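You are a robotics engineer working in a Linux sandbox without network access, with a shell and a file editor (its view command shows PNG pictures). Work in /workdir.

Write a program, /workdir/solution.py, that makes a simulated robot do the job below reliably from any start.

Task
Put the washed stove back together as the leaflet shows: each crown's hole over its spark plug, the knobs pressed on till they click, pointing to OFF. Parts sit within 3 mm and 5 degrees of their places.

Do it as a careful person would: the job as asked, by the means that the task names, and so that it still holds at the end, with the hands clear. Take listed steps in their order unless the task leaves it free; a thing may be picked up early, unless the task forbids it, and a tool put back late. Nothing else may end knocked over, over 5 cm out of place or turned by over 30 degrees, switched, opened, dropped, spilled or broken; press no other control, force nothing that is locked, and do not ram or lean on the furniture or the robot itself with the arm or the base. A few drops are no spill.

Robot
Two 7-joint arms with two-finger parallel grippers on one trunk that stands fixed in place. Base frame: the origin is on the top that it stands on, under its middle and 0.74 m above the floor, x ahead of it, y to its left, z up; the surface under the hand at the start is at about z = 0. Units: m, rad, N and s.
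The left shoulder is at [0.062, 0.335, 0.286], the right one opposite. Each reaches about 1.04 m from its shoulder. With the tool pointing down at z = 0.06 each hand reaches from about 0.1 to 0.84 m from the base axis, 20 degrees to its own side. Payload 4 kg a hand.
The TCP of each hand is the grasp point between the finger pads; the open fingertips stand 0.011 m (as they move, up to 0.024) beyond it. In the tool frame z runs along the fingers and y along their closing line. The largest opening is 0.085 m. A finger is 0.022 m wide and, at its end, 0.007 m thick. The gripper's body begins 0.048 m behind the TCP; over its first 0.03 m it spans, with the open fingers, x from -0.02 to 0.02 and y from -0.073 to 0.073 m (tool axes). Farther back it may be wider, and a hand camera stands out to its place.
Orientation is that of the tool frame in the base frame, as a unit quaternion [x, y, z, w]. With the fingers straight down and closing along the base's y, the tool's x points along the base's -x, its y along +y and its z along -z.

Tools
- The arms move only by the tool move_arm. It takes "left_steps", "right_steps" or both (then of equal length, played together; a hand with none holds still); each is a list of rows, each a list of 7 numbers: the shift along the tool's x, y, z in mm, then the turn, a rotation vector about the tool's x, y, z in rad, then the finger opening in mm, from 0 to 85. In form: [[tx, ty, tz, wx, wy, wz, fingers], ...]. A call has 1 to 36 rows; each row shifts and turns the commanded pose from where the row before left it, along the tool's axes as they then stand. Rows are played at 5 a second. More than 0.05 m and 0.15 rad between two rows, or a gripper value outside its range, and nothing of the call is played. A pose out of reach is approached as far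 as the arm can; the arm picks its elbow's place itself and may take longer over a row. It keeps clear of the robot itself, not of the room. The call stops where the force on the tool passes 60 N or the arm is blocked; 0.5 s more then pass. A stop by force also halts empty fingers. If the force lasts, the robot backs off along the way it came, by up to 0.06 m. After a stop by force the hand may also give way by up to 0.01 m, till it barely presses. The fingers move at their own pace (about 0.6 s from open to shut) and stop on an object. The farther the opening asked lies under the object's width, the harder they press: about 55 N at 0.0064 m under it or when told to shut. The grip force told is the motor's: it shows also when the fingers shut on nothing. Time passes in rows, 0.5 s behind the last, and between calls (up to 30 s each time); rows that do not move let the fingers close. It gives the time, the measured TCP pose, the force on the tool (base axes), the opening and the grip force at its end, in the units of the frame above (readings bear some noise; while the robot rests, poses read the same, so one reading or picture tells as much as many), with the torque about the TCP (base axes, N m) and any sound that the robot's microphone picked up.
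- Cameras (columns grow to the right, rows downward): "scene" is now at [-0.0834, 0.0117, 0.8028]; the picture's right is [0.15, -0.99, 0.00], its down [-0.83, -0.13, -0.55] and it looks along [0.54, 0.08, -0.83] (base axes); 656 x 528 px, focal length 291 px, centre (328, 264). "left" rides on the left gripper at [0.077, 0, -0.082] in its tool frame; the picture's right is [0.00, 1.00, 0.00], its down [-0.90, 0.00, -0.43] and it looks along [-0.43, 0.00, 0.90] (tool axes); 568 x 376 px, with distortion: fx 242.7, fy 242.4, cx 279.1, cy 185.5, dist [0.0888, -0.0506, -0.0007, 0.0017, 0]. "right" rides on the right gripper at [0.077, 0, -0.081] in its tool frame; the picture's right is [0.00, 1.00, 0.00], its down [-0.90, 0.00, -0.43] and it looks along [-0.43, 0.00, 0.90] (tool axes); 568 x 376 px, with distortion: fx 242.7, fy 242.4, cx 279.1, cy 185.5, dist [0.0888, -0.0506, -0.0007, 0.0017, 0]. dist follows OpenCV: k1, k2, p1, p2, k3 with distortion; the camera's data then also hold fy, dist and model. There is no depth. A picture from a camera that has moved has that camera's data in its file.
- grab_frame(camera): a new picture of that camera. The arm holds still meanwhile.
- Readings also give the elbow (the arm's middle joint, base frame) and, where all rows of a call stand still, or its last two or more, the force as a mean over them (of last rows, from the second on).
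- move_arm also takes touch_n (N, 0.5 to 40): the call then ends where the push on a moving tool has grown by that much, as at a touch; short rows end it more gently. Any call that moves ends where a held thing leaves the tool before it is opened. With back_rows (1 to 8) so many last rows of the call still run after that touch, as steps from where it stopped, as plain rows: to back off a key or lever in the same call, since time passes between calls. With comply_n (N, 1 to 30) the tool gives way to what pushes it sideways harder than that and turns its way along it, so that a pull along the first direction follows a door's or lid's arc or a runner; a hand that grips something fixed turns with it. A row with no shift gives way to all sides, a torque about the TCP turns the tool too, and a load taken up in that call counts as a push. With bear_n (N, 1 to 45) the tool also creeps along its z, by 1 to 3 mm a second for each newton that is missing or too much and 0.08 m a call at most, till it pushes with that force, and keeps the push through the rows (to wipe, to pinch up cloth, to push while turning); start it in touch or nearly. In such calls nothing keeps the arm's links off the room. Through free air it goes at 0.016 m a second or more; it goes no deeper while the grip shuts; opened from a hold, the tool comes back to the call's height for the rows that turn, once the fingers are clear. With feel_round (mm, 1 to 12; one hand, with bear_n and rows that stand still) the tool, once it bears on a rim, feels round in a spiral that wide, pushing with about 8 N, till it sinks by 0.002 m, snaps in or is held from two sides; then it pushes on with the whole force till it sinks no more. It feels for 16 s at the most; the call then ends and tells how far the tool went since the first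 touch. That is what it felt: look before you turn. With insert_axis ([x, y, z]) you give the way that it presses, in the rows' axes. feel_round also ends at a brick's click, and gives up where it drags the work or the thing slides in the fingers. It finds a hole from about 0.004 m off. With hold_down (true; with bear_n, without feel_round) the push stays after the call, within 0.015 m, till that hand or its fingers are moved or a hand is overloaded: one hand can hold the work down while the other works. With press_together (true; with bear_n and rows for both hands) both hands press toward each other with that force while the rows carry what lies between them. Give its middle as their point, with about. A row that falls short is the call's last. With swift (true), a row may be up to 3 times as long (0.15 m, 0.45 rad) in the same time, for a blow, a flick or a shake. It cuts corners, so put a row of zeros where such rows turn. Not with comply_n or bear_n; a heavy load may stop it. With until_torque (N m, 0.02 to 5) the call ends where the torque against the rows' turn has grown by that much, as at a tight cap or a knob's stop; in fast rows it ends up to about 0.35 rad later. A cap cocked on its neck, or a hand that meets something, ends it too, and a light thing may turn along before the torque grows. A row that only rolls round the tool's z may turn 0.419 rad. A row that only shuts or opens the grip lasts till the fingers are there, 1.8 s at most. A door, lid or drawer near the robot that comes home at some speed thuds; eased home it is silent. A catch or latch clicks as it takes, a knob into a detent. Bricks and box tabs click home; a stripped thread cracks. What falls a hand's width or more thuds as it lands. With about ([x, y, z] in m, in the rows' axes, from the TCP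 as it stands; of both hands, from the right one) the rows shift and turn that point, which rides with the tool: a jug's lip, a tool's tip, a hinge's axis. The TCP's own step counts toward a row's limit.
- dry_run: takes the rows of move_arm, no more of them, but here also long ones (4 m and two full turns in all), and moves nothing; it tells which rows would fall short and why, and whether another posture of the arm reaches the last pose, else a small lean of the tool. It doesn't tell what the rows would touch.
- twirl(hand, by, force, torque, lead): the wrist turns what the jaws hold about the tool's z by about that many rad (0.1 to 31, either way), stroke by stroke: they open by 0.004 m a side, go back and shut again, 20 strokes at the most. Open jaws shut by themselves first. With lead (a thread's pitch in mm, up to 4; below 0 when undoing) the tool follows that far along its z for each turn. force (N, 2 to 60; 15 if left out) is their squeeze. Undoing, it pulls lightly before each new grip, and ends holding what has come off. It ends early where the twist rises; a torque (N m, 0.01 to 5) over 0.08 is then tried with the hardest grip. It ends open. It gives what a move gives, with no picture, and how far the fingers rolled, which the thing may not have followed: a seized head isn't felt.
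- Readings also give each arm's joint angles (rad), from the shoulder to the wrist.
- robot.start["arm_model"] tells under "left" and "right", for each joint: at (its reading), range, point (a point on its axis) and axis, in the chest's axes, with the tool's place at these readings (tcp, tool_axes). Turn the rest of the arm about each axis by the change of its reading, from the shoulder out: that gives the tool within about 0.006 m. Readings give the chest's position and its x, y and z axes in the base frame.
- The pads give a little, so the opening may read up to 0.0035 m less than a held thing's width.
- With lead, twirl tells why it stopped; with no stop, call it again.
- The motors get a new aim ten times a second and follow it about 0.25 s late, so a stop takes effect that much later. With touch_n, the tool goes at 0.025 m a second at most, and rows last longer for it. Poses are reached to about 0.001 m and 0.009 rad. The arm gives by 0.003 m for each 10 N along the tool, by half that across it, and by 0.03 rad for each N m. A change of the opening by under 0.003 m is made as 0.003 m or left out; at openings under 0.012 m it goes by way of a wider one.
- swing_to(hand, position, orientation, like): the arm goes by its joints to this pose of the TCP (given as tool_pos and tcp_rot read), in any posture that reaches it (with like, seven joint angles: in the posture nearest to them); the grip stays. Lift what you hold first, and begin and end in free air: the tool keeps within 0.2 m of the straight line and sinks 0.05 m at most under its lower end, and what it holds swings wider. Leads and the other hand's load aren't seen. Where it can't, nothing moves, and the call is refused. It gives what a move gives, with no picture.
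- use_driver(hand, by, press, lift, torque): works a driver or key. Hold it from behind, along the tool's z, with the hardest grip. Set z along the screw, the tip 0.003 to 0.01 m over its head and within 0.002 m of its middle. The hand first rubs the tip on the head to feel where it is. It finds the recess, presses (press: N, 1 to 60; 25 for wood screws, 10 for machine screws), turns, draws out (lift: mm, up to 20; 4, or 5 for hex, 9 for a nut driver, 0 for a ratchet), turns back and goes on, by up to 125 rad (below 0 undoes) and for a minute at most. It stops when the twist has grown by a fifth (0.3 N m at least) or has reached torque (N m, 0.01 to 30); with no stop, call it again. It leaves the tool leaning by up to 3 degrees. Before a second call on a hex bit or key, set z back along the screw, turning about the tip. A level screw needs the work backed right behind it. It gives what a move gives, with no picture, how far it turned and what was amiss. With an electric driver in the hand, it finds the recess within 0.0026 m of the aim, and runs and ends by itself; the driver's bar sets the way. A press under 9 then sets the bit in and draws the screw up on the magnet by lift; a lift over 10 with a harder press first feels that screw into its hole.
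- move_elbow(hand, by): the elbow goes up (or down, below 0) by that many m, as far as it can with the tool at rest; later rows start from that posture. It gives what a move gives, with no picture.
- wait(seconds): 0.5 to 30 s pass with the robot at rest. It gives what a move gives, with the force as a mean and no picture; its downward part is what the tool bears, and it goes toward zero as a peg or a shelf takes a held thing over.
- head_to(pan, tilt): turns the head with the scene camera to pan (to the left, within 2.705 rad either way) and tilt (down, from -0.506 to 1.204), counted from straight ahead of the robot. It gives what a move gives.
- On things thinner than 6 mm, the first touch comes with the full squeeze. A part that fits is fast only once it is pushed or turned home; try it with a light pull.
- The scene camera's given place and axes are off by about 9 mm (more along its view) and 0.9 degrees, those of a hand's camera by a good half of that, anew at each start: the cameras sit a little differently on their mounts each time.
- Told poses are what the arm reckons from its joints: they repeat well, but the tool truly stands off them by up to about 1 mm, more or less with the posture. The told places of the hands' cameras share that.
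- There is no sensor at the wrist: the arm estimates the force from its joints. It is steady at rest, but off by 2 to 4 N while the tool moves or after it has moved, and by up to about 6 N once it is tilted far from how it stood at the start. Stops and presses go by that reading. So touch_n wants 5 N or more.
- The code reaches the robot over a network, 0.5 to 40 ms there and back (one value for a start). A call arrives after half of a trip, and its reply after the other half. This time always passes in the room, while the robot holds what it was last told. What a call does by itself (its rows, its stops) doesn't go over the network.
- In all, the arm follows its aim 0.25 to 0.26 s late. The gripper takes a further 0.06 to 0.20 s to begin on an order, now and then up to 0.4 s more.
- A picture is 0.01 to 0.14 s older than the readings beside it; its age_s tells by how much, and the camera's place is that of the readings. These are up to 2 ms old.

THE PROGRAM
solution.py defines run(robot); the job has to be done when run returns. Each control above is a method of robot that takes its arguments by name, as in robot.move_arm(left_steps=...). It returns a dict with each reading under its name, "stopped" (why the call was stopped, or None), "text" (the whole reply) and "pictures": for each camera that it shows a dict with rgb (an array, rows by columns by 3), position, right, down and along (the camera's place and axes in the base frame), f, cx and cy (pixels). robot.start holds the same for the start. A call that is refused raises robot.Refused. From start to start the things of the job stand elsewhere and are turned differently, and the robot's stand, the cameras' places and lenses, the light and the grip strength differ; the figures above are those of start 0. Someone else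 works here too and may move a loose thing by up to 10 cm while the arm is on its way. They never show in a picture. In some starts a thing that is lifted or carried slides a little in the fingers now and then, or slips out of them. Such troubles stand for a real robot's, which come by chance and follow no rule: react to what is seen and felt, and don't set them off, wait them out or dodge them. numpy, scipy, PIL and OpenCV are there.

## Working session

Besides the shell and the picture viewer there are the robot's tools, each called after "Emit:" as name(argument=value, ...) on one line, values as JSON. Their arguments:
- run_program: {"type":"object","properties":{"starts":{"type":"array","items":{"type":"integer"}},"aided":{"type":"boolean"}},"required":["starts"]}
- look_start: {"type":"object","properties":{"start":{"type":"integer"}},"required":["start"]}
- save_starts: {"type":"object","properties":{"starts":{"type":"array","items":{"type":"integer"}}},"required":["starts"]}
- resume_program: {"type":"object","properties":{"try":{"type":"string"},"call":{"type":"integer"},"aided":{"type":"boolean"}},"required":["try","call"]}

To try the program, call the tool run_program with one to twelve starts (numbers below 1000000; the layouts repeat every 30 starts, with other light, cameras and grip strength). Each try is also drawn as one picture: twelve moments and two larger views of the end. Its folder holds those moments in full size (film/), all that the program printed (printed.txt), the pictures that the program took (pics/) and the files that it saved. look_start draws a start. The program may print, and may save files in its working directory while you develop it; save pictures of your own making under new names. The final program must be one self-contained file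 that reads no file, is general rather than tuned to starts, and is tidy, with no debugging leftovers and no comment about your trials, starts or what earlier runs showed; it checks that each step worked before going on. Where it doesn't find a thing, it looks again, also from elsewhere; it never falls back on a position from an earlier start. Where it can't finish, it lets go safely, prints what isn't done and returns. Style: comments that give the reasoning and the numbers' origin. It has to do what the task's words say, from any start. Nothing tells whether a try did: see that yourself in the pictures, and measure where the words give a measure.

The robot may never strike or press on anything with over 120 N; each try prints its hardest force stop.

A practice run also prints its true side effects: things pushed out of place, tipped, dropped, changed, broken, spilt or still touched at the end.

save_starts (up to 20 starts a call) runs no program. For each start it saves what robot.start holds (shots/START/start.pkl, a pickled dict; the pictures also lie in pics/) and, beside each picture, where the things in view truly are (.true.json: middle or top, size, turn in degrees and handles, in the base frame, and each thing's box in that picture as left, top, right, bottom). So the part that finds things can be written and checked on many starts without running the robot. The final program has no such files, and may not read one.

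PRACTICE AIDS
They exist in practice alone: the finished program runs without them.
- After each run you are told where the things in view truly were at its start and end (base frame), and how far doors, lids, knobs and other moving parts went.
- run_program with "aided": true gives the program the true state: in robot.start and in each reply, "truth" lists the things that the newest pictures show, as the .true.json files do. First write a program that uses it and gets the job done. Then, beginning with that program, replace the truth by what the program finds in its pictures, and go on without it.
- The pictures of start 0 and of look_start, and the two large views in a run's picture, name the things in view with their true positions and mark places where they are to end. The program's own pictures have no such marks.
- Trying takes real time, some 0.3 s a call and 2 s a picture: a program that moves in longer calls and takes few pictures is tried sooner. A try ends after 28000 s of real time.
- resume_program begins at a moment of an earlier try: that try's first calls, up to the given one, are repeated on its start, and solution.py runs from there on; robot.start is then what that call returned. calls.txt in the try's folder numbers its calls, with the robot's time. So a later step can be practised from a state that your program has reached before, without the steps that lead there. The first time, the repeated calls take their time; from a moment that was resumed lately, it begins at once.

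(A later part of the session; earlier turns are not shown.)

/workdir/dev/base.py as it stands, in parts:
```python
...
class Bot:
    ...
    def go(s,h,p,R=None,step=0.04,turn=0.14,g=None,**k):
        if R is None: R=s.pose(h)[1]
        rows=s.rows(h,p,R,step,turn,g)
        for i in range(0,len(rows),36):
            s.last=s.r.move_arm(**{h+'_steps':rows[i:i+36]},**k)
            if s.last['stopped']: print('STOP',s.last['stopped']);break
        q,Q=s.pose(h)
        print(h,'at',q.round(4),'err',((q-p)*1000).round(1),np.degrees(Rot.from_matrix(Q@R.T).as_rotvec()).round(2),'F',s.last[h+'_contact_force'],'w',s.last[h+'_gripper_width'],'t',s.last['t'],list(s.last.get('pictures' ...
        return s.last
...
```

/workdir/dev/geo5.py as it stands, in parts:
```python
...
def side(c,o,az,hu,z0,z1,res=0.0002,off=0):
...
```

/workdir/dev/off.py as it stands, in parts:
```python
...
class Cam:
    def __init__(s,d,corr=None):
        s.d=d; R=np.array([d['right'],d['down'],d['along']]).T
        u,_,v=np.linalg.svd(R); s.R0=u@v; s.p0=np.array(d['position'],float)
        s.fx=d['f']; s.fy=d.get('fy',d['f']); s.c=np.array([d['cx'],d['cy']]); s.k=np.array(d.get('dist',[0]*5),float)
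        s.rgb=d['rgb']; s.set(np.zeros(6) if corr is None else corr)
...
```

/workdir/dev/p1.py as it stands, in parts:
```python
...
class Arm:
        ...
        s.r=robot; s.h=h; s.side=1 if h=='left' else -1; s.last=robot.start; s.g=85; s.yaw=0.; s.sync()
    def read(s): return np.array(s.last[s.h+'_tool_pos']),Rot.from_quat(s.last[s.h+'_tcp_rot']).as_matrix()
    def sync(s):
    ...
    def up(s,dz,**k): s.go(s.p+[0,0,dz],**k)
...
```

View /workdir/m.png

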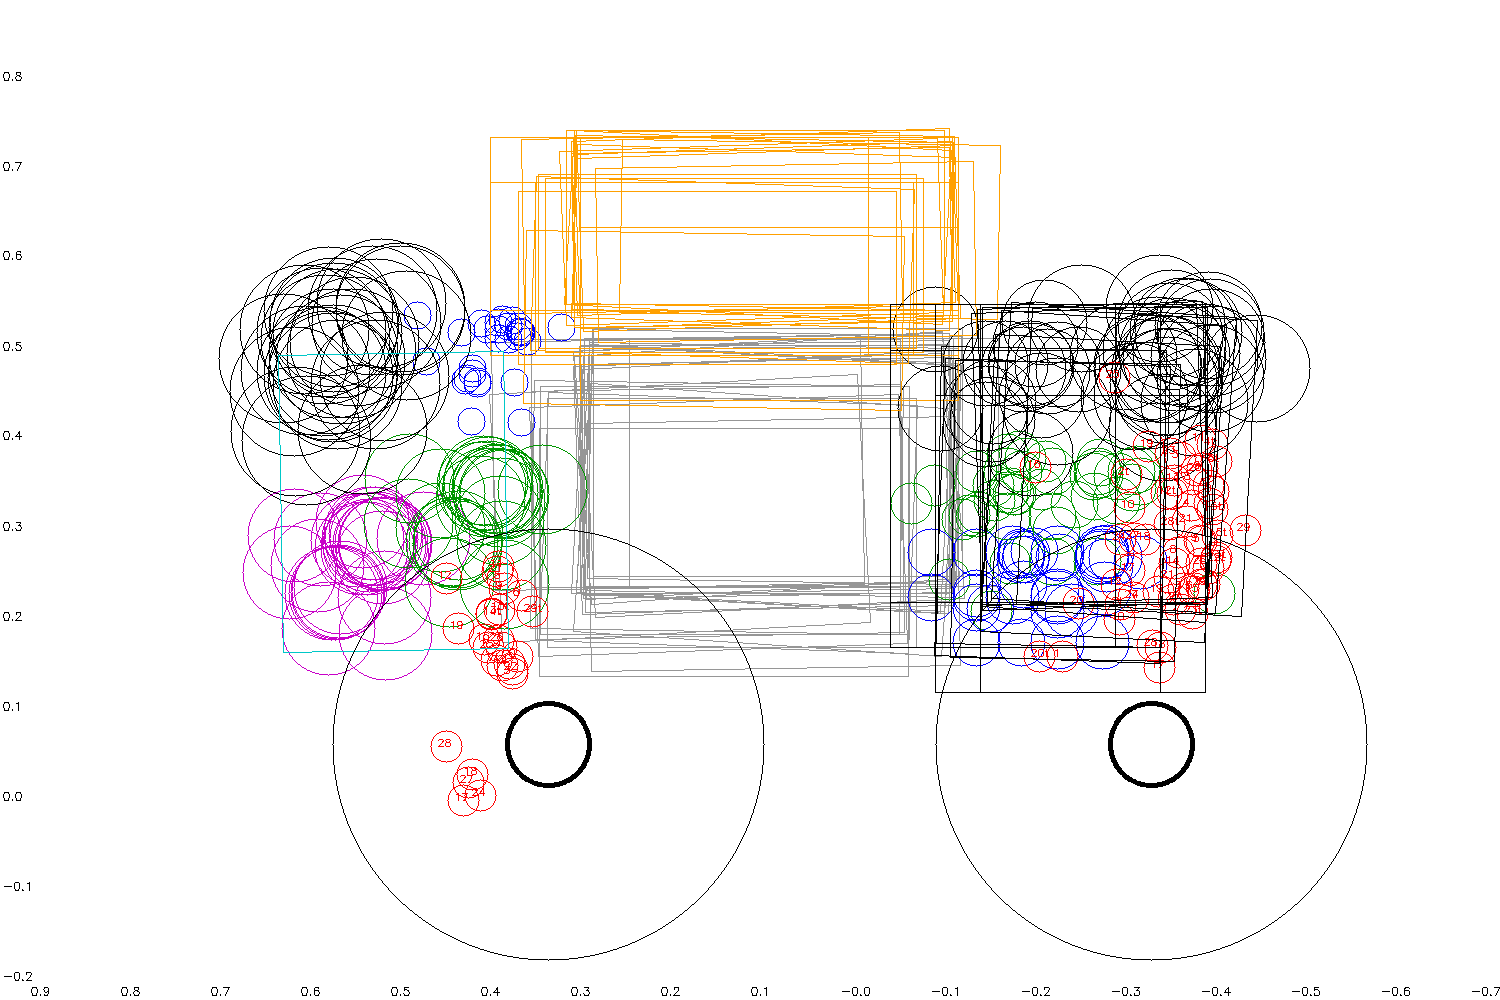

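```bash
cd /workdir; cat > src/a_geo.py <<'E'
"""Puts the washed table stove back together as its leaflet shows.

Order: crowns, ring, caps, trivets, knobs. Everything is found with the two hand cameras, by
fitting the edges of simple shape models to their pictures.

Lengths are in mm. A pose is a 4 x 4 matrix in the base frame unless its name says otherwise.
"""
import itertools

import cv2
import numpy as np
from scipy.optimize import least_squares
from scipy.spatial.transform import Rotation

# ---------------------------------------------------------------------------------- geometry

X, Y, Z = np.eye(3)
DEG = np.pi / 180


def turn(vector):
    """The rotation matrix of a rotation vector."""
    return cv2.Rodrigues(np.array(vector, float))[0]


def rotvec(matrix):
    return Rotation.from_matrix(matrix[:3, :3]).as_rotvec()


def pose(place=(0, 0, 0), axes=np.eye(3)):
    matrix = np.eye(4)
    matrix[:3, :3], matrix[:3, 3] = axes, place
    return matrix


def spin(axis, angle):
    return pose(axes=turn(axis * angle))


def inverse(at):
    return pose(-at[:3, 3] @ at[:3, :3], at[:3, :3].T)


def carry(at, points):
    """Points of a body's own frame, in the frame where the body has the pose `at`."""
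    return np.asarray(points, float) @ at[:3, :3].T + at[:3, 3]


def nudge(at, step):
    """A pose shifted by step[:3] and turned about its own origin by step[3:]."""
    return pose(at[:3, 3] + step[:3], turn(step[3:6]) @ at[:3, :3])


def offset(at, origin):
    """The step that nudge needs to get from `origin` to `at`."""
    return np.r_[at[:3, 3] - origin[:3, 3], rotvec(at[:3, :3] @ origin[:3, :3].T)]


def wrap(angle, period=2 * np.pi):
    return (angle + period / 2) % period - period / 2


def unit(vectors):
    return vectors / (np.linalg.norm(vectors, axis=-1, keepdims=True) + 1e-12)


def apart(a, b):
    """The level distance between two poses."""
    return float(np.hypot(*(a[:2, 3] - b[:2, 3])))


def lean_of(up):
    """The shortest rotation vector that takes the vertical to the direction `up`."""
    return unit(np.cross(Z, up)) * np.arccos(np.clip(up[2], -1, 1))


def tilt(at):
    return float(np.arccos(np.clip(at[2, 2], -1, 1)))


def levelled(at):
    return pose(at[:3, 3], turn(-lean_of(at[:3, 2])) @ at[:3, :3])


def heading(at):
    flat = levelled(at)
    return float(np.arctan2(flat[1, 0], flat[0, 0]))


def rim(radius, height, count):
    angles = np.arange(count) * 2 * np.pi / count
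    return np.c_[radius * np.cos(angles), radius * np.sin(angles), np.full(count, float(height))]


def corners(x, y, z):
    return np.array(list(itertools.product(x, y, z)), float)


E
cat > src/b_shape.py <<'E'
# -------------------------------------------------------------------------------- shape models

class Shape:
    """A body as the cameras see it: points along its edges, and the convex solids it fills.

    An edge point is either on a crease of a dark body, which shows only while it lies on the
    body's outline, or on a mark, a step in brightness that shows whenever its face does.
    """

    def __init__(self, channel="grey"):
        self.channel = channel
        self.solids = []
        self.points, self.along, self.face, self.other = (np.zeros((0, 3)) for _ in range(4))
        self.is_mark = np.zeros(0, bool)

    def _add(self, points, along, face, other, is_mark):
        """`other` is a crease's second face, or the way to a mark's brighter side."""
        new = np.broadcast_arrays(points, along, face, other)
        old = self.points, self.along, self.face, self.other
        self.points, self.along, self.face, self.other = map(np.vstack, zip(old, new))
        self.is_mark = np.r_[self.is_mark, np.full(len(points), is_mark)]

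    def _line(self, start, end, face, other, is_mark, spacing):
        start, end = np.array(start, float), np.array(end, float)
        count = max(1, round(np.linalg.norm(end - start) / spacing))
        points = start + (np.arange(count)[:, None] + 0.5) / count * (end - start)
        self._add(points, unit(end - start), face, other, is_mark)

    @staticmethod
    def _sides(profile):
        """The outward normals of a counter-clockwise polygon's sides."""
        steps = np.roll(profile, -1, 0) - profile
        return unit(steps[:, ::-1] * (1, -1))

    def turned(self, profile, count, drawn=True):
        """A body turned about z from a convex, counter-clockwise (radius, height) polygon."""
        profile = np.array(profile, float)
        sides, out = self._sides(profile), rim(1, 0, count)
        for i, (radius, height) in enumerate(profile):
            if radius > 0 and drawn:
                faces = [out * sides[k, 0] + Z * sides[k, 1] for k in (i - 1, i)]
                self._add(rim(radius, height, count), np.cross(Z, out), *faces, False)
        spokes = np.stack([rim(radius, height, 24) for radius, height in profile], 1)
        if profile[:, 0].min() > 0:
            self.solids += list(np.concatenate([spokes, np.roll(spokes, 1, 0)], 1))
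        else:
            self.solids.append(spokes.reshape(-1, 3))
        return self

    def slab(self, profile, thickness, angle=0.0, spacing=3.0):
        """A plate cut to a convex, counter-clockwise (x, z) polygon and turned about z."""
        axes = turn(Z * angle)
        plane, across = axes[:, ::2].T, axes[:, 1]
        profile = np.array(profile, float)
        tips, sides, half = profile @ plane, self._sides(profile) @ plane, across * thickness / 2
        for i, tip in enumerate(tips):
            self._line(tip - half, tip + half, sides[i - 1], sides[i], False, spacing)
            for sign in (-1, 1):
                self._line(tips[i - 1] + sign * half, tip + sign * half, sides[i - 1],
                           sign * across, False, spacing)
        self.solids.append(np.vstack([tips - half, tips + half]))
        return self

    def stroke(self, start, end, bright, angle=0.0, spacing=2.0):
        """A straight mark on a level face, turned about z."""
        axes = turn(Z * angle)
        self._line(axes @ start, axes @ end, Z, axes @ bright, True, spacing)
        return self

    def circle(self, radius, centre, count, bright_outside=True):
        """A round mark on a level face."""
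        out = rim(1, 0, count)
        self._add(out * radius + centre, np.cross(Z, out), Z, out if bright_outside else -out, True)
        return self


E
cat > src/c_view.py <<'E'
# ------------------------------------------------------------------------------------ the hand

def fingertip(opening):
    """How far the fingertips stand beyond the TCP.

    They swing on 56 mm links: 11 mm beyond it when open, 24 mm when shut.
    """
    return 11 + 56 * (np.sqrt(1 - ((opening / 2 - 5.5) / 56) ** 2) - 0.751)


def finger_solids(opening):
    """Convex solids round both fingers and their links, in the tool frame."""
    inner, tip = opening / 2, fingertip(opening)
    pad = np.vstack([corners((-11, 11), (inner, inner + 8), [tip]),
                     corners((-11, 11), (inner, inner + 15), [tip - 38])])
    knuckle = np.vstack([corners((-14, 14), (inner + 5, inner + 22), [tip - 34]),
                         corners((-14, 14), (inner + 5, inner + 36), [tip - 42]),
                         corners((-14, 14), (30, inner / 2 + 54), [tip - 82])])
    link = np.vstack([corners((-20, 20), (inner + 1, inner + 18), [tip - 38]),
                      corners((-20, 20), (6, 20), [-64])])
    return [solid * (1, side, 1) for solid in (pad, knuckle, link) for side in (-1, 1)]


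# ------------------------------------------------------------------------------------ pictures

class View:
    """A hand camera's picture, freed of lens distortion, with the camera's pose."""

    def __init__(self, picture, tool, opening, mount_error):
        self.focal = np.array([picture["f"], picture.get("fy", picture["f"])])
        self.centre = np.array([picture["cx"], picture["cy"]])
        lens = np.diag([*self.focal, 1.0])
        lens[:2, 2] = self.centre
        rgb = np.ascontiguousarray(picture["rgb"], np.uint8)
        maps = cv2.initUndistortRectifyMap(lens, np.array(picture.get("dist", np.zeros(5)), float),
                                           None, lens, rgb.shape[1::-1], cv2.CV_32FC1)
        colour = cv2.remap(rgb.astype(np.float32), *maps, cv2.INTER_CUBIC).clip(0, 255)
        self.colour = cv2.GaussianBlur(colour, (0, 0), 0.6)
        red, green, blue = self.colour.transpose(2, 0, 1)
        self.grey = cv2.cvtColor(self.colour, cv2.COLOR_RGB2GRAY)
        # The teal mats and the wood have colour and the parts have none: with colour counted as
        # brightness, even the bare metal of a crown is darker than what it lies on.
        self.tint = cv2.GaussianBlur(np.maximum(green - red, red - blue).clip(0), (0, 0), 0.8)
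        self.tone = self.grey + 3 * self.tint
        self.outside = cv2.remap(np.zeros(rgb.shape[:2], np.uint8), *maps, cv2.INTER_NEAREST,
                                 borderValue=1)
        self.outside[[0, -1]] = self.outside[:, [0, -1]] = 1
        left, _, right = np.linalg.svd(np.array([picture[k] for k in ("right", "down", "along")]).T)
        self.told = pose(np.array(picture["position"]) * 1000, left @ right)
        self.tool, self.opening = tool, opening
        self.calibrate(mount_error)

    def calibrate(self, mount_error):
        self.pose = self.told @ mount_error
        fingers = self.silhouette(finger_solids(self.opening), self.tool)
        self.hidden = cv2.dilate(fingers | self.outside, np.ones((5, 5), np.uint8))

    def project(self, points):
        local = (points - self.pose[:3, 3]) @ self.pose[:3, :3]
        return local[..., :2] / np.maximum(local[..., 2:], 1.0) * self.focal + self.centre

    def silhouette(self, solids, at):
        mask = np.zeros(self.grey.shape, np.uint8)
        for solid in solids:
            pixels = (self.project(carry(at, solid)) * 16).clip(-2e5, 2e5).astype(np.int32)
            cv2.fillConvexPoly(mask, cv2.convexHull(pixels), 1, cv2.LINE_8, 4)
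        return mask

    def hide(self, shape, at):
        """Leaves out what lies behind another body, or is lost against its black."""
        self.hidden = self.hidden | cv2.dilate(self.silhouette(shape.solids, at), None)

    @staticmethod
    def read(image, pixels, how=cv2.INTER_LINEAR):
        grid = np.asarray(pixels, np.float32).reshape(len(pixels), -1, 2)
        if not len(grid):
            return np.zeros(np.shape(pixels)[:-1], image.dtype)
        values = cv2.remap(image, grid, None, how, borderMode=cv2.BORDER_REPLICATE)
        return values.reshape(np.shape(pixels)[:-1] + image.shape[2:])

    def shows(self, points):
        return self.read(self.hidden, self.project(points), cv2.INTER_NEAREST) == 0

    def edges(self, shape, at):
        """The shape's edge points that this view should show.

        Gives them with their pixels, the picture's direction to their brighter side, and how
        many pixels they move that way for each mm along the base axes.
        """
        axes = at[:3, :3]
        rays = unit(shape.points - carry(inverse(at), self.pose[:3, 3]))
        first, second = (rays * shape.face).sum(1), (rays * shape.other).sum(1)
        keep = np.where(shape.is_mark, first < -0.3, first * second < 0)
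        is_mark, points = shape.is_mark[keep], carry(at, shape.points[keep])
        bright = shape.other[keep] + shape.face[keep] * ~is_mark[:, None]
        across = np.cross(shape.along[keep], rays[keep])
        across *= np.sign((across * bright).sum(1))[:, None]
        across = across @ axes.T
        normals = (across @ self.pose[:3, :2]) / self.focal
        length = np.linalg.norm(normals, axis=1, keepdims=True) + 1e-12
        normals /= length
        depth = np.maximum((points - self.pose[:3, 3]) @ self.pose[:3, 2:3], 1.0)
        gain, pixels = across / length / depth, self.project(points)
        beside = pixels + 2 * normals
        keep = self.shows(points) & (self.read(self.hidden, beside, cv2.INTER_NEAREST) == 0)
        if not is_mark.all():
            body = self.silhouette(shape.solids, at)
            keep &= is_mark | (self.read(body, beside, cv2.INTER_NEAREST) == 0)
        return points[keep], pixels[keep], normals[keep], gain[keep]

    def steps(self, channel, pixels, normals, reach):
        """Along each normal: how far off the likeliest step up in brightness is, and its contrast."""
        marks = np.arange(-reach - 1.5, reach + 1.6, 0.5)
        lines = self.read(getattr(self, channel), pixels[:, None] + marks[:, None] * normals[:, None])
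        rise = lines[:, 4:] - lines[:, :-4]
        before, here, after = rise[:, :-2], rise[:, 1:-1], rise[:, 2:]
        marks = marks[3:-3]
        contrast = here / (lines[:, 5:-1] + lines[:, 1:-5] + 30)
        contrast *= (here >= before) & (here >= after)
        best = np.argmax(contrast * np.exp(-(marks / reach) ** 2), 1)
        pick = np.arange(len(best)), best
        bend = np.minimum(before[pick] - 2 * here[pick] + after[pick], -1e-3)
        return marks[best] + (0.25 * (before - after)[pick] / bend).clip(-0.5, 0.5), contrast[pick]


def firmness(shift, turns, axes=np.eye(3)):
    """The weight matrix of a belief that a pose is right to these mm and degrees about `axes`."""
    frame = np.kron(np.eye(2), axes)
    spread = np.r_[np.broadcast_to(shift, 3), np.broadcast_to(turns, 3) * DEG]
    return frame @ np.diag(spread ** -2.0) @ frame.T


class Fit:
    """The pose in which a shape's edges best meet the edges in some views.

    `score` is the share of the expected edge points that has a clear edge within about a pixel,
    and `weight` tells how firmly the pictures alone hold each direction of the pose.
    """

    BLEED = 0.35    # px that a bright side bleeds over an edge, from blur under the camera's gamma
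    FAINT = 0.06    # the contrast below which a step may be grain or a soft shadow

    def __init__(self, shape, views, start, belief, prior=None, reaches=(6, 4, 3, 2, 2)):
        self.pose, bleed = start, self.BLEED
        prior = start if prior is None else prior
        for reach in reaches:
            slopes, errors, trust = [], [], []
            for view in views:
                points, pixels, normals, gain = view.edges(shape, self.pose)
                found, contrast = view.steps(shape.channel, pixels, normals, reach)
                lever = np.cross(points - self.pose[:3, 3], gain)
                slopes.append(np.c_[gain, lever, -np.ones(len(gain))])
                errors.append(found + bleed)
                trust.append((contrast / self.FAINT - 0.5).clip(0, 1))
            slopes, errors, trust = map(np.concatenate, (slopes, errors, trust))
            hold = np.zeros((7, 7))
            hold[:6, :6], hold[6, 6] = belief, 0.1 ** -2
            pull = hold @ np.r_[offset(prior, self.pose), self.BLEED - bleed]
            step, miss = np.zeros(7), errors
            for softness in (0.6, 0.4, 0.3):
                weighted = slopes.T * trust / (1 + (miss / (softness * reach)) ** 2) ** 2
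                step = np.linalg.solve(weighted @ slopes + hold, weighted @ errors + pull)
                miss = errors - slopes @ step
            self.pose, bleed = nudge(self.pose, step), bleed + step[6]
        self.weight = (weighted @ slopes)[:6, :6]
        self.count = len(miss)
        self.score = float((trust * np.exp(-miss ** 2 / 1.5)).sum() / max(self.count, 12))


E
cat > dev/lib.py <<'E'
import sys,json,pickle,glob,time,numpy as np,cv2
def load(names='abc'):
    g={}
    for f in sorted(glob.glob('/workdir/src/*.py')):
        if f.split('/')[-1][0] in names: exec(compile(open(f).read(),f,'exec'),g)
    return g
def loadpic(f):
    d=json.load(open(f[:-4]+'.json')); d['rgb']=cv2.imread(f)[...,::-1].copy(); return d
def mount(G,h):
    d=pickle.load(open('/workdir/shots/0/start.pkl','rb')); p=d['pictures'][h]
    from scipy.spatial.transform import Rotation as R
    T=G['pose'](np.array(d[h+'_tool_pos'])*1000,R.from_quat(d[h+'_tcp_rot']).as_matrix())
    u,_,v=np.linalg.svd(np.array([p[k] for k in('right','down','along')]).T)
    return G['inverse'](T)@G['pose'](np.array(p['position'])*1000,u@v)
def old(G,run,n,h,w=85):
    c=pickle.load(open('/workdir/dev/corr0.pkl','rb'))[h]; p=loadpic(f'/workdir/runs/{run:03d}_start0/pics/{n:03d}_{h}.png')
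    u,_,v=np.linalg.svd(np.array([p[k] for k in('right','down','along')]).T)
    tool=G['pose'](np.array(p['position'])*1000,u@v)@G['inverse'](mount(G,h))
    v=G['View'](p,tool,w,G['pose'](c[:3]*1000,G['turn'](c[3:6]))); v.name=f'{run}/{n}'; return v
def draw(G,v,items=(),sc=2,crop=None,mask=True,gamma=0.7,size=None):
    im=(255*(v.colour[...,::-1]/255)**gamma).astype(np.uint8)
    if crop is not None:
        c=v.project(np.array(crop[0],float)); r=crop[1]*v.focal[0]/max(20,((crop[0]-v.pose[:3,3])@v.pose[:3,2])); S=size or 400; sc=S/2/r; o=c-r; W=H=S
    else: o=np.zeros(2); H,W=int(im.shape[0]*sc),int(im.shape[1]*sc)
    M=np.array([[sc,0,-o[0]*sc],[0,sc,-o[1]*sc]]); im=cv2.warpAffine(im,M,(W,H),flags=cv2.INTER_CUBIC)
    if mask:
        m=cv2.warpAffine(v.hidden*255,M,(W,H))>127; cs,_=cv2.findContours(m.astype(np.uint8),cv2.RETR_LIST,cv2.CHAIN_APPROX_NONE); cv2.drawContours(im,cs,-1,(255,120,0),1)
    for sh,at in items:
        P,px,n,g=v.edges(sh,at); f,c=v.steps(sh.channel,px,n,2)
        for u,ff,cc in zip(px,f,c):
            cv2.circle(im,tuple(((u-o)*sc).round().astype(int).tolist()),1,(0,255,0) if abs(ff+.35)<1 and cc>.06 else (0,0,255),-1)
    im=im[::-1,::-1].copy(); cv2.putText(im,getattr(v,'name',''),(3,14),0,.5,(0,255,255)); return im
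def sheet(ims,cols,out='/workdir/m.png'):
    h=max(i.shape[0] for i in ims);w=max(i.shape[1] for i in ims)
    ims=[cv2.copyMakeBorder(i,0,h-i.shape[0],0,w-i.shape[1],0) for i in ims]
    while len(ims)%cols: ims.append(np.zeros_like(ims[0]))
    cv2.imwrite(out,np.vstack([np.hstack(ims[i:i+cols]) for i in range(0,len(ims),cols)]))
E
cat > dev/t1.py <<'E'
import sys; sys.path.insert(0,'/workdir/dev')
from lib import *
G=load()
vs=[old(G,5,112,'right',85),old(G,6,144,'right',53.7),old(G,6,313,'right',30),old(G,6,324,'right',12.9),old(G,6,12,'left',26.5),old(G,6,247,'left',6.8)]
sheet([draw(G,v,sc=1.5,gamma=0.5) for v in vs],2)
E
python3 dev/t1.py
```

```text
(no output)
```

View /workdir/m.png

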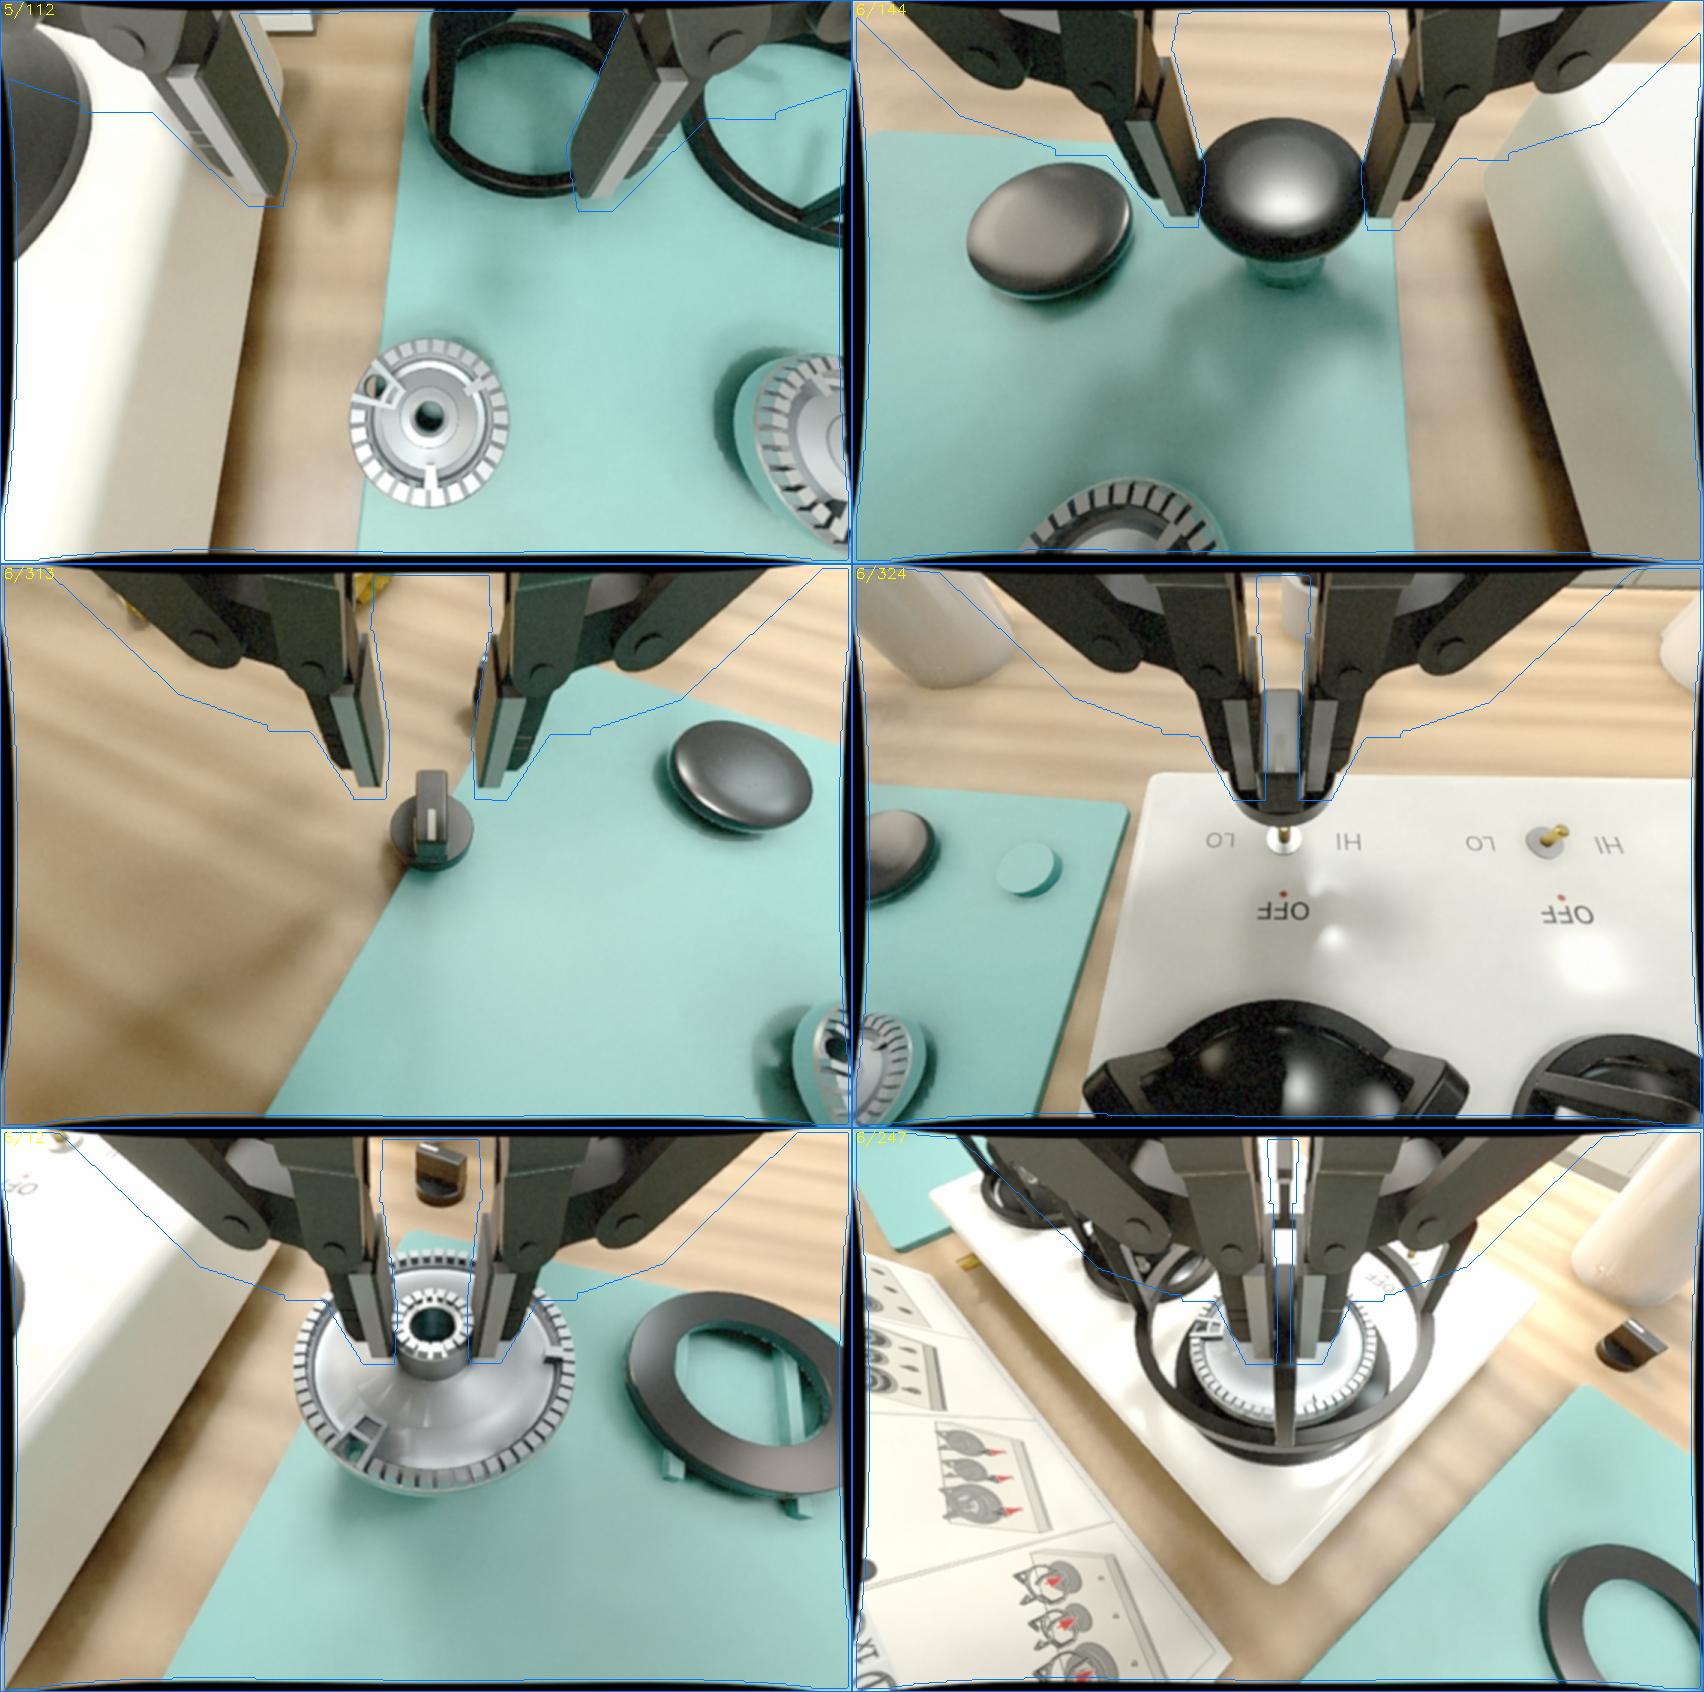

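```bash
cd /workdir; cat > dev/t2.py <<'E'
import sys; sys.path.insert(0,'/workdir/dev')
from lib import *
G=load()
ims=[]
for v,xp in [(old(G,5,148,'right',85),11),(old(G,6,144,'right',53.7),11),(old(G,6,313,'right',30),11),(old(G,6,324,'right',12.9),11),(old(G,6,86,'left',30),11),(old(G,6,313,'right',30),14)]:
    s=5; yy,zz=np.meshgrid(np.arange(-80*s,80*s)/s,np.arange(-60*s,35*s)/s)
    P=G['carry'](v.tool,np.stack([xp+0*yy,yy,zz],-1)); uv=v.project(P).astype(np.float32)
    im=cv2.remap((255*(v.colour[...,::-1]/255)**.5).astype(np.uint8),uv[...,0],uv[...,1],cv2.INTER_CUBIC)
    t=G['fingertip'](v.opening)
    for k in range(-8,9): cv2.line(im,(int((80+np.sign(k)*(v.opening/2+10*(abs(k)-1)))*s),0),(int((80+np.sign(k)*(v.opening/2+10*(abs(k)-1)))*s),999),(0,0,255),1) if k else 0
    for k in range(9): cv2.line(im,(0,int((60+t-10*k)*s)),(999,int((60+t-10*k)*s)),(0,0,255) if k else (255,0,0),1)
    ims.append(im)
sheet(ims,2)
E
python3 dev/t2.py
```

```text
(no output)
```

View /workdir/m.png

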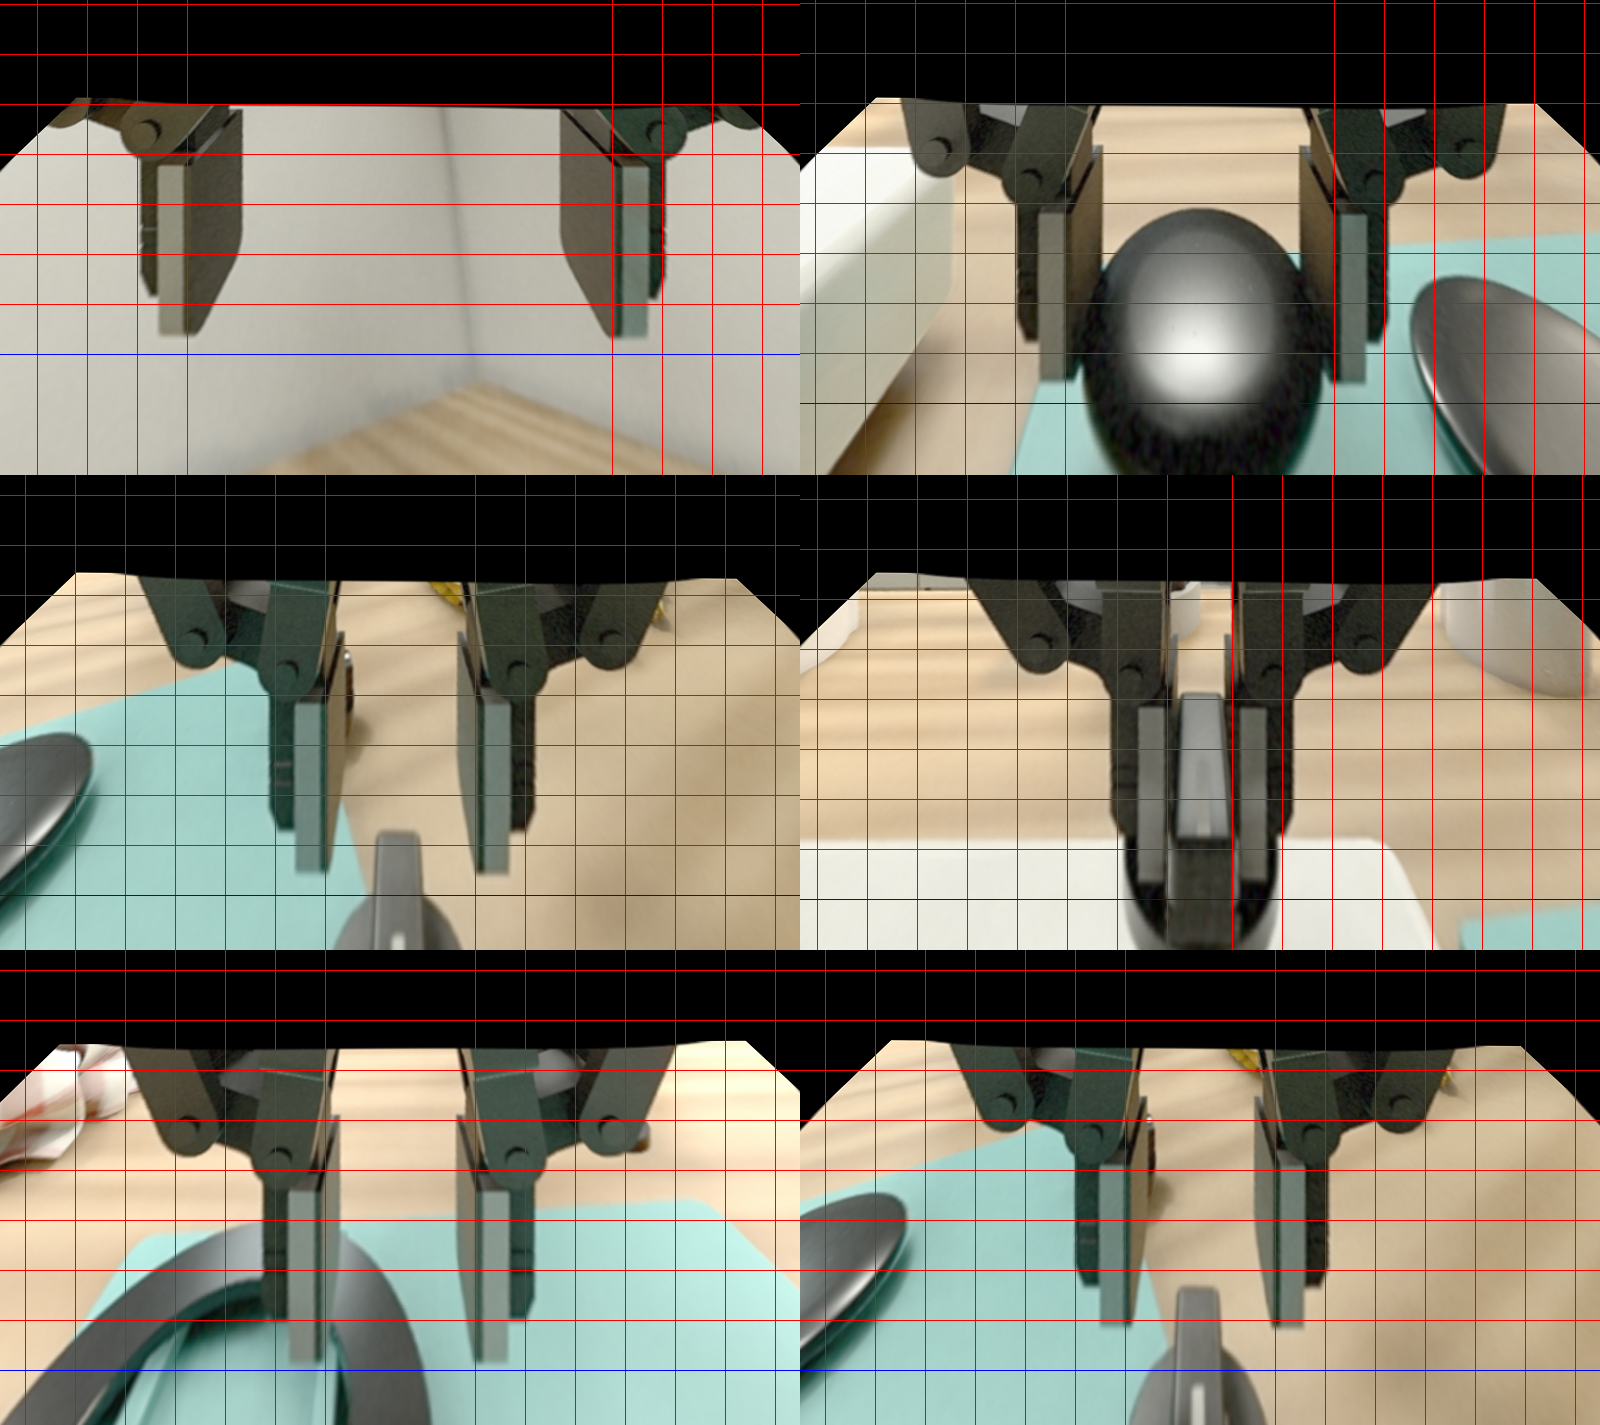

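```bash
cd /workdir; python3 - <<'E'
import re
s=open('src/c_view.py').read()
a=s.index('    pad = np.vstack'); b=s.index('    return [solid * (1, side, 1)')
s=s[:a]+'''    pad = corners((-11, 11), (inner, inner + 7), (tip - 40, tip))
    rib = corners((-9, 9), (inner + 7, inner + 13), (tip - 40, tip - 4))
    outer_link = np.vstack([corners((-14, 14), (inner + 3, inner + 14), [tip - 38]),
                            corners((-14, 14), (inner + 3, inner + 33), [tip - 45]),
                            corners((-14, 14), (30, 70), [tip - 85])])
    inner_link = np.vstack([corners((-20, 20), (inner + 1, inner + 13), [tip - 42]),
                            corners((-20, 20), (6, 20), [-75])])
    return [solid * (1, side, 1)
            for solid in (pad, rib, outer_link, inner_link) for side in (-1, 1)]
'''+s[s.index('\n',b)+1:]
open('src/c_view.py','w').write(s)
E
cat > dev/pfit.py <<'E'
import sys; sys.path.insert(0,'/workdir/dev')
from lib import *
from scipy.spatial import cKDTree
G=load(); globals().update({k:v for k,v in G.items() if not k.startswith('__')})
def pfit(build,par,groups,reaches=(6,5,4,3,3,2,2,2),sp=2.0,fixed=()):
    """groups: list of (views, pose, belief). per-view pose noise 0.6mm/0.2deg"""
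    names=[k for k in par if k not in fixed]; p0=dict(par); par=dict(par); n=len(names)
    ats=[g[1] for g in groups]; dv=[[np.zeros(6) for v in g[0]] for g in groups]
    N=n+sum(6+6*len(g[0]) for g in groups); Wv=firmness(0.6,0.2)
    for reach in reaches:
        sh=build(**par); D=[]
        for k in names:
            s2=build(**{**par,k:par[k]+1e-4}); D.append((s2.points-sh.points)/1e-4 if len(s2.points)==len(sh.points) else 0*sh.points)
        D=np.stack(D,-1); A=np.zeros((N,N)); b=np.zeros(N); o=n; sc=[]
        for gi,(vs,at0,W) in enumerate(groups):
            og=o; o+=6; A[og:o,og:o]+=W; b[og:o]+=W@offset(at0,ats[gi])
            for vi,v in enumerate(vs):
                at=nudge(ats[gi],dv[gi][vi]); P,px,nn,g=v.edges(sh,at); f,c=v.steps(sh.channel,px,nn,reach); e=f+Fit.BLEED
                idx=cKDTree(carry(at,sh.points)).query(P)[1]; Jp=np.c_[g,np.cross(P-at[:3,3],g)]
                J=np.c_[np.einsum('ni,nik->nk',g@at[:3,:3],D[idx]),Jp,Jp]; w=(c/.06-.5).clip(0,1)/(1+(e/(.4*reach))**2)**2/.7**2
                ii=np.r_[0:n,og:og+6,o:o+6]; A[np.ix_(ii,ii)]+=J.T*w@J; b[ii]+=J.T@(w*e)
                A[o:o+6,o:o+6]+=Wv; b[o:o+6]-=Wv@dv[gi][vi]; o+=6; sc.append(((c>.06)*np.exp(-e**2/1.5)).mean() if len(e) else 0)
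        for i,k in enumerate(names): A[i,i]+=sp**-2; b[i]+=(p0[k]-par[k])*sp**-2
        s=np.linalg.solve(A,b); o=n
        for i,k in enumerate(names): par[k]+=s[i]
        for gi,(vs,_,_) in enumerate(groups):
            ats[gi]=nudge(ats[gi],s[o:o+6]); o+=6
            for vi in range(len(vs)): dv[gi][vi]+=s[o:o+6]; o+=6
    sd=np.sqrt(np.diag(np.linalg.inv(A)))
    print(' '.join(f'{k}={par[k]:.2f}({sd[i]:.2f})' for i,k in enumerate(names))); print('  scores',np.round(sc,2))
    for a in ats: print('  pose',a[:3,3].round(1),'yaw',round(heading(a)/DEG,1),'tilt',round(tilt(a)/DEG,1))
    sh=build(**par)
    return [(v,sh,nudge(ats[gi],dv[gi][vi])) for gi,g in enumerate(groups) for vi,v in enumerate(g[0])]
def at(x,y,z,yaw=0): return pose((x,y,z),turn(Z*yaw*DEG))
R5=lambda *ns:[old(G,5,n,'right') for n in ns]
L5=lambda *ns:[old(G,5,n,'left') for n in ns]
W0=firmness((2,2,0.3),(0.3,0.3,3))
def show(res,r,cols=5,size=380,dz=5): sheet([draw(G,v,[(s,a)],crop=(a[:3,3]+Z*dz,r),size=size) for v,s,a in res],cols)
E
cat > dev/t3.py <<'E'
from pfit import *
def knob(R,h,L0,L1,w,top,c,s0,s1,sw):
    s=Shape().turned([(0,0),(R,0),(R,h),(0,h)],36).slab([(-L0,h),(L0,h),(L1,top-c),(L1-c,top),(c-L1,top),(-L1,top-c)],w)
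    for k in(-1,1): s.stroke((s0,k*sw,top),(s1,k*sw,top),-k*Y,spacing=1.5)
    return s.stroke((s0,-sw,top),(s0,sw,top),X).stroke((s1,-sw,top),(s1,sw,top),-X)
res=pfit(knob,dict(R=18,h=7,L0=17,L1=16.5,w=12,top=27,c=1.5,s0=2,s1=15,sw=1.5),[(R5(120,124,136,140,144,148)+[old(G,6,313,'right',30)],at(343,-404,8,23),W0),(R5(136,140),at(257,-398,8,-88),W0),(L5(202)+[old(G,6,6,'left',45),old(G,6,257,'left',30)],at(159,370,0,254),W0)])
show(res,32,4,440,13)
E
cd dev; python3 t3.py
```

```text
R=18.15(0.07) h=8.30(0.26) L0=17.48(0.12) L1=16.90(0.08) w=10.60(0.18) top=26.81(0.13) c=1.33(0.21) s0=3.06(0.15) s1=15.48(0.16) sw=1.20(0.04)
  scores [0.91 0.94 0.86 0.79 0.82 0.85 0.79 0.92 0.88 0.67 0.86 0.92]
  pose [ 343.2 -403.5    8.1] yaw 23.6 tilt 0.2
  pose [ 257.3 -398.6    7.9] yaw -89.1 tilt 0.1
  pose [ 1.595e+02  3.677e+02 -1.000e-01] yaw -104.0 tilt 0.2
```

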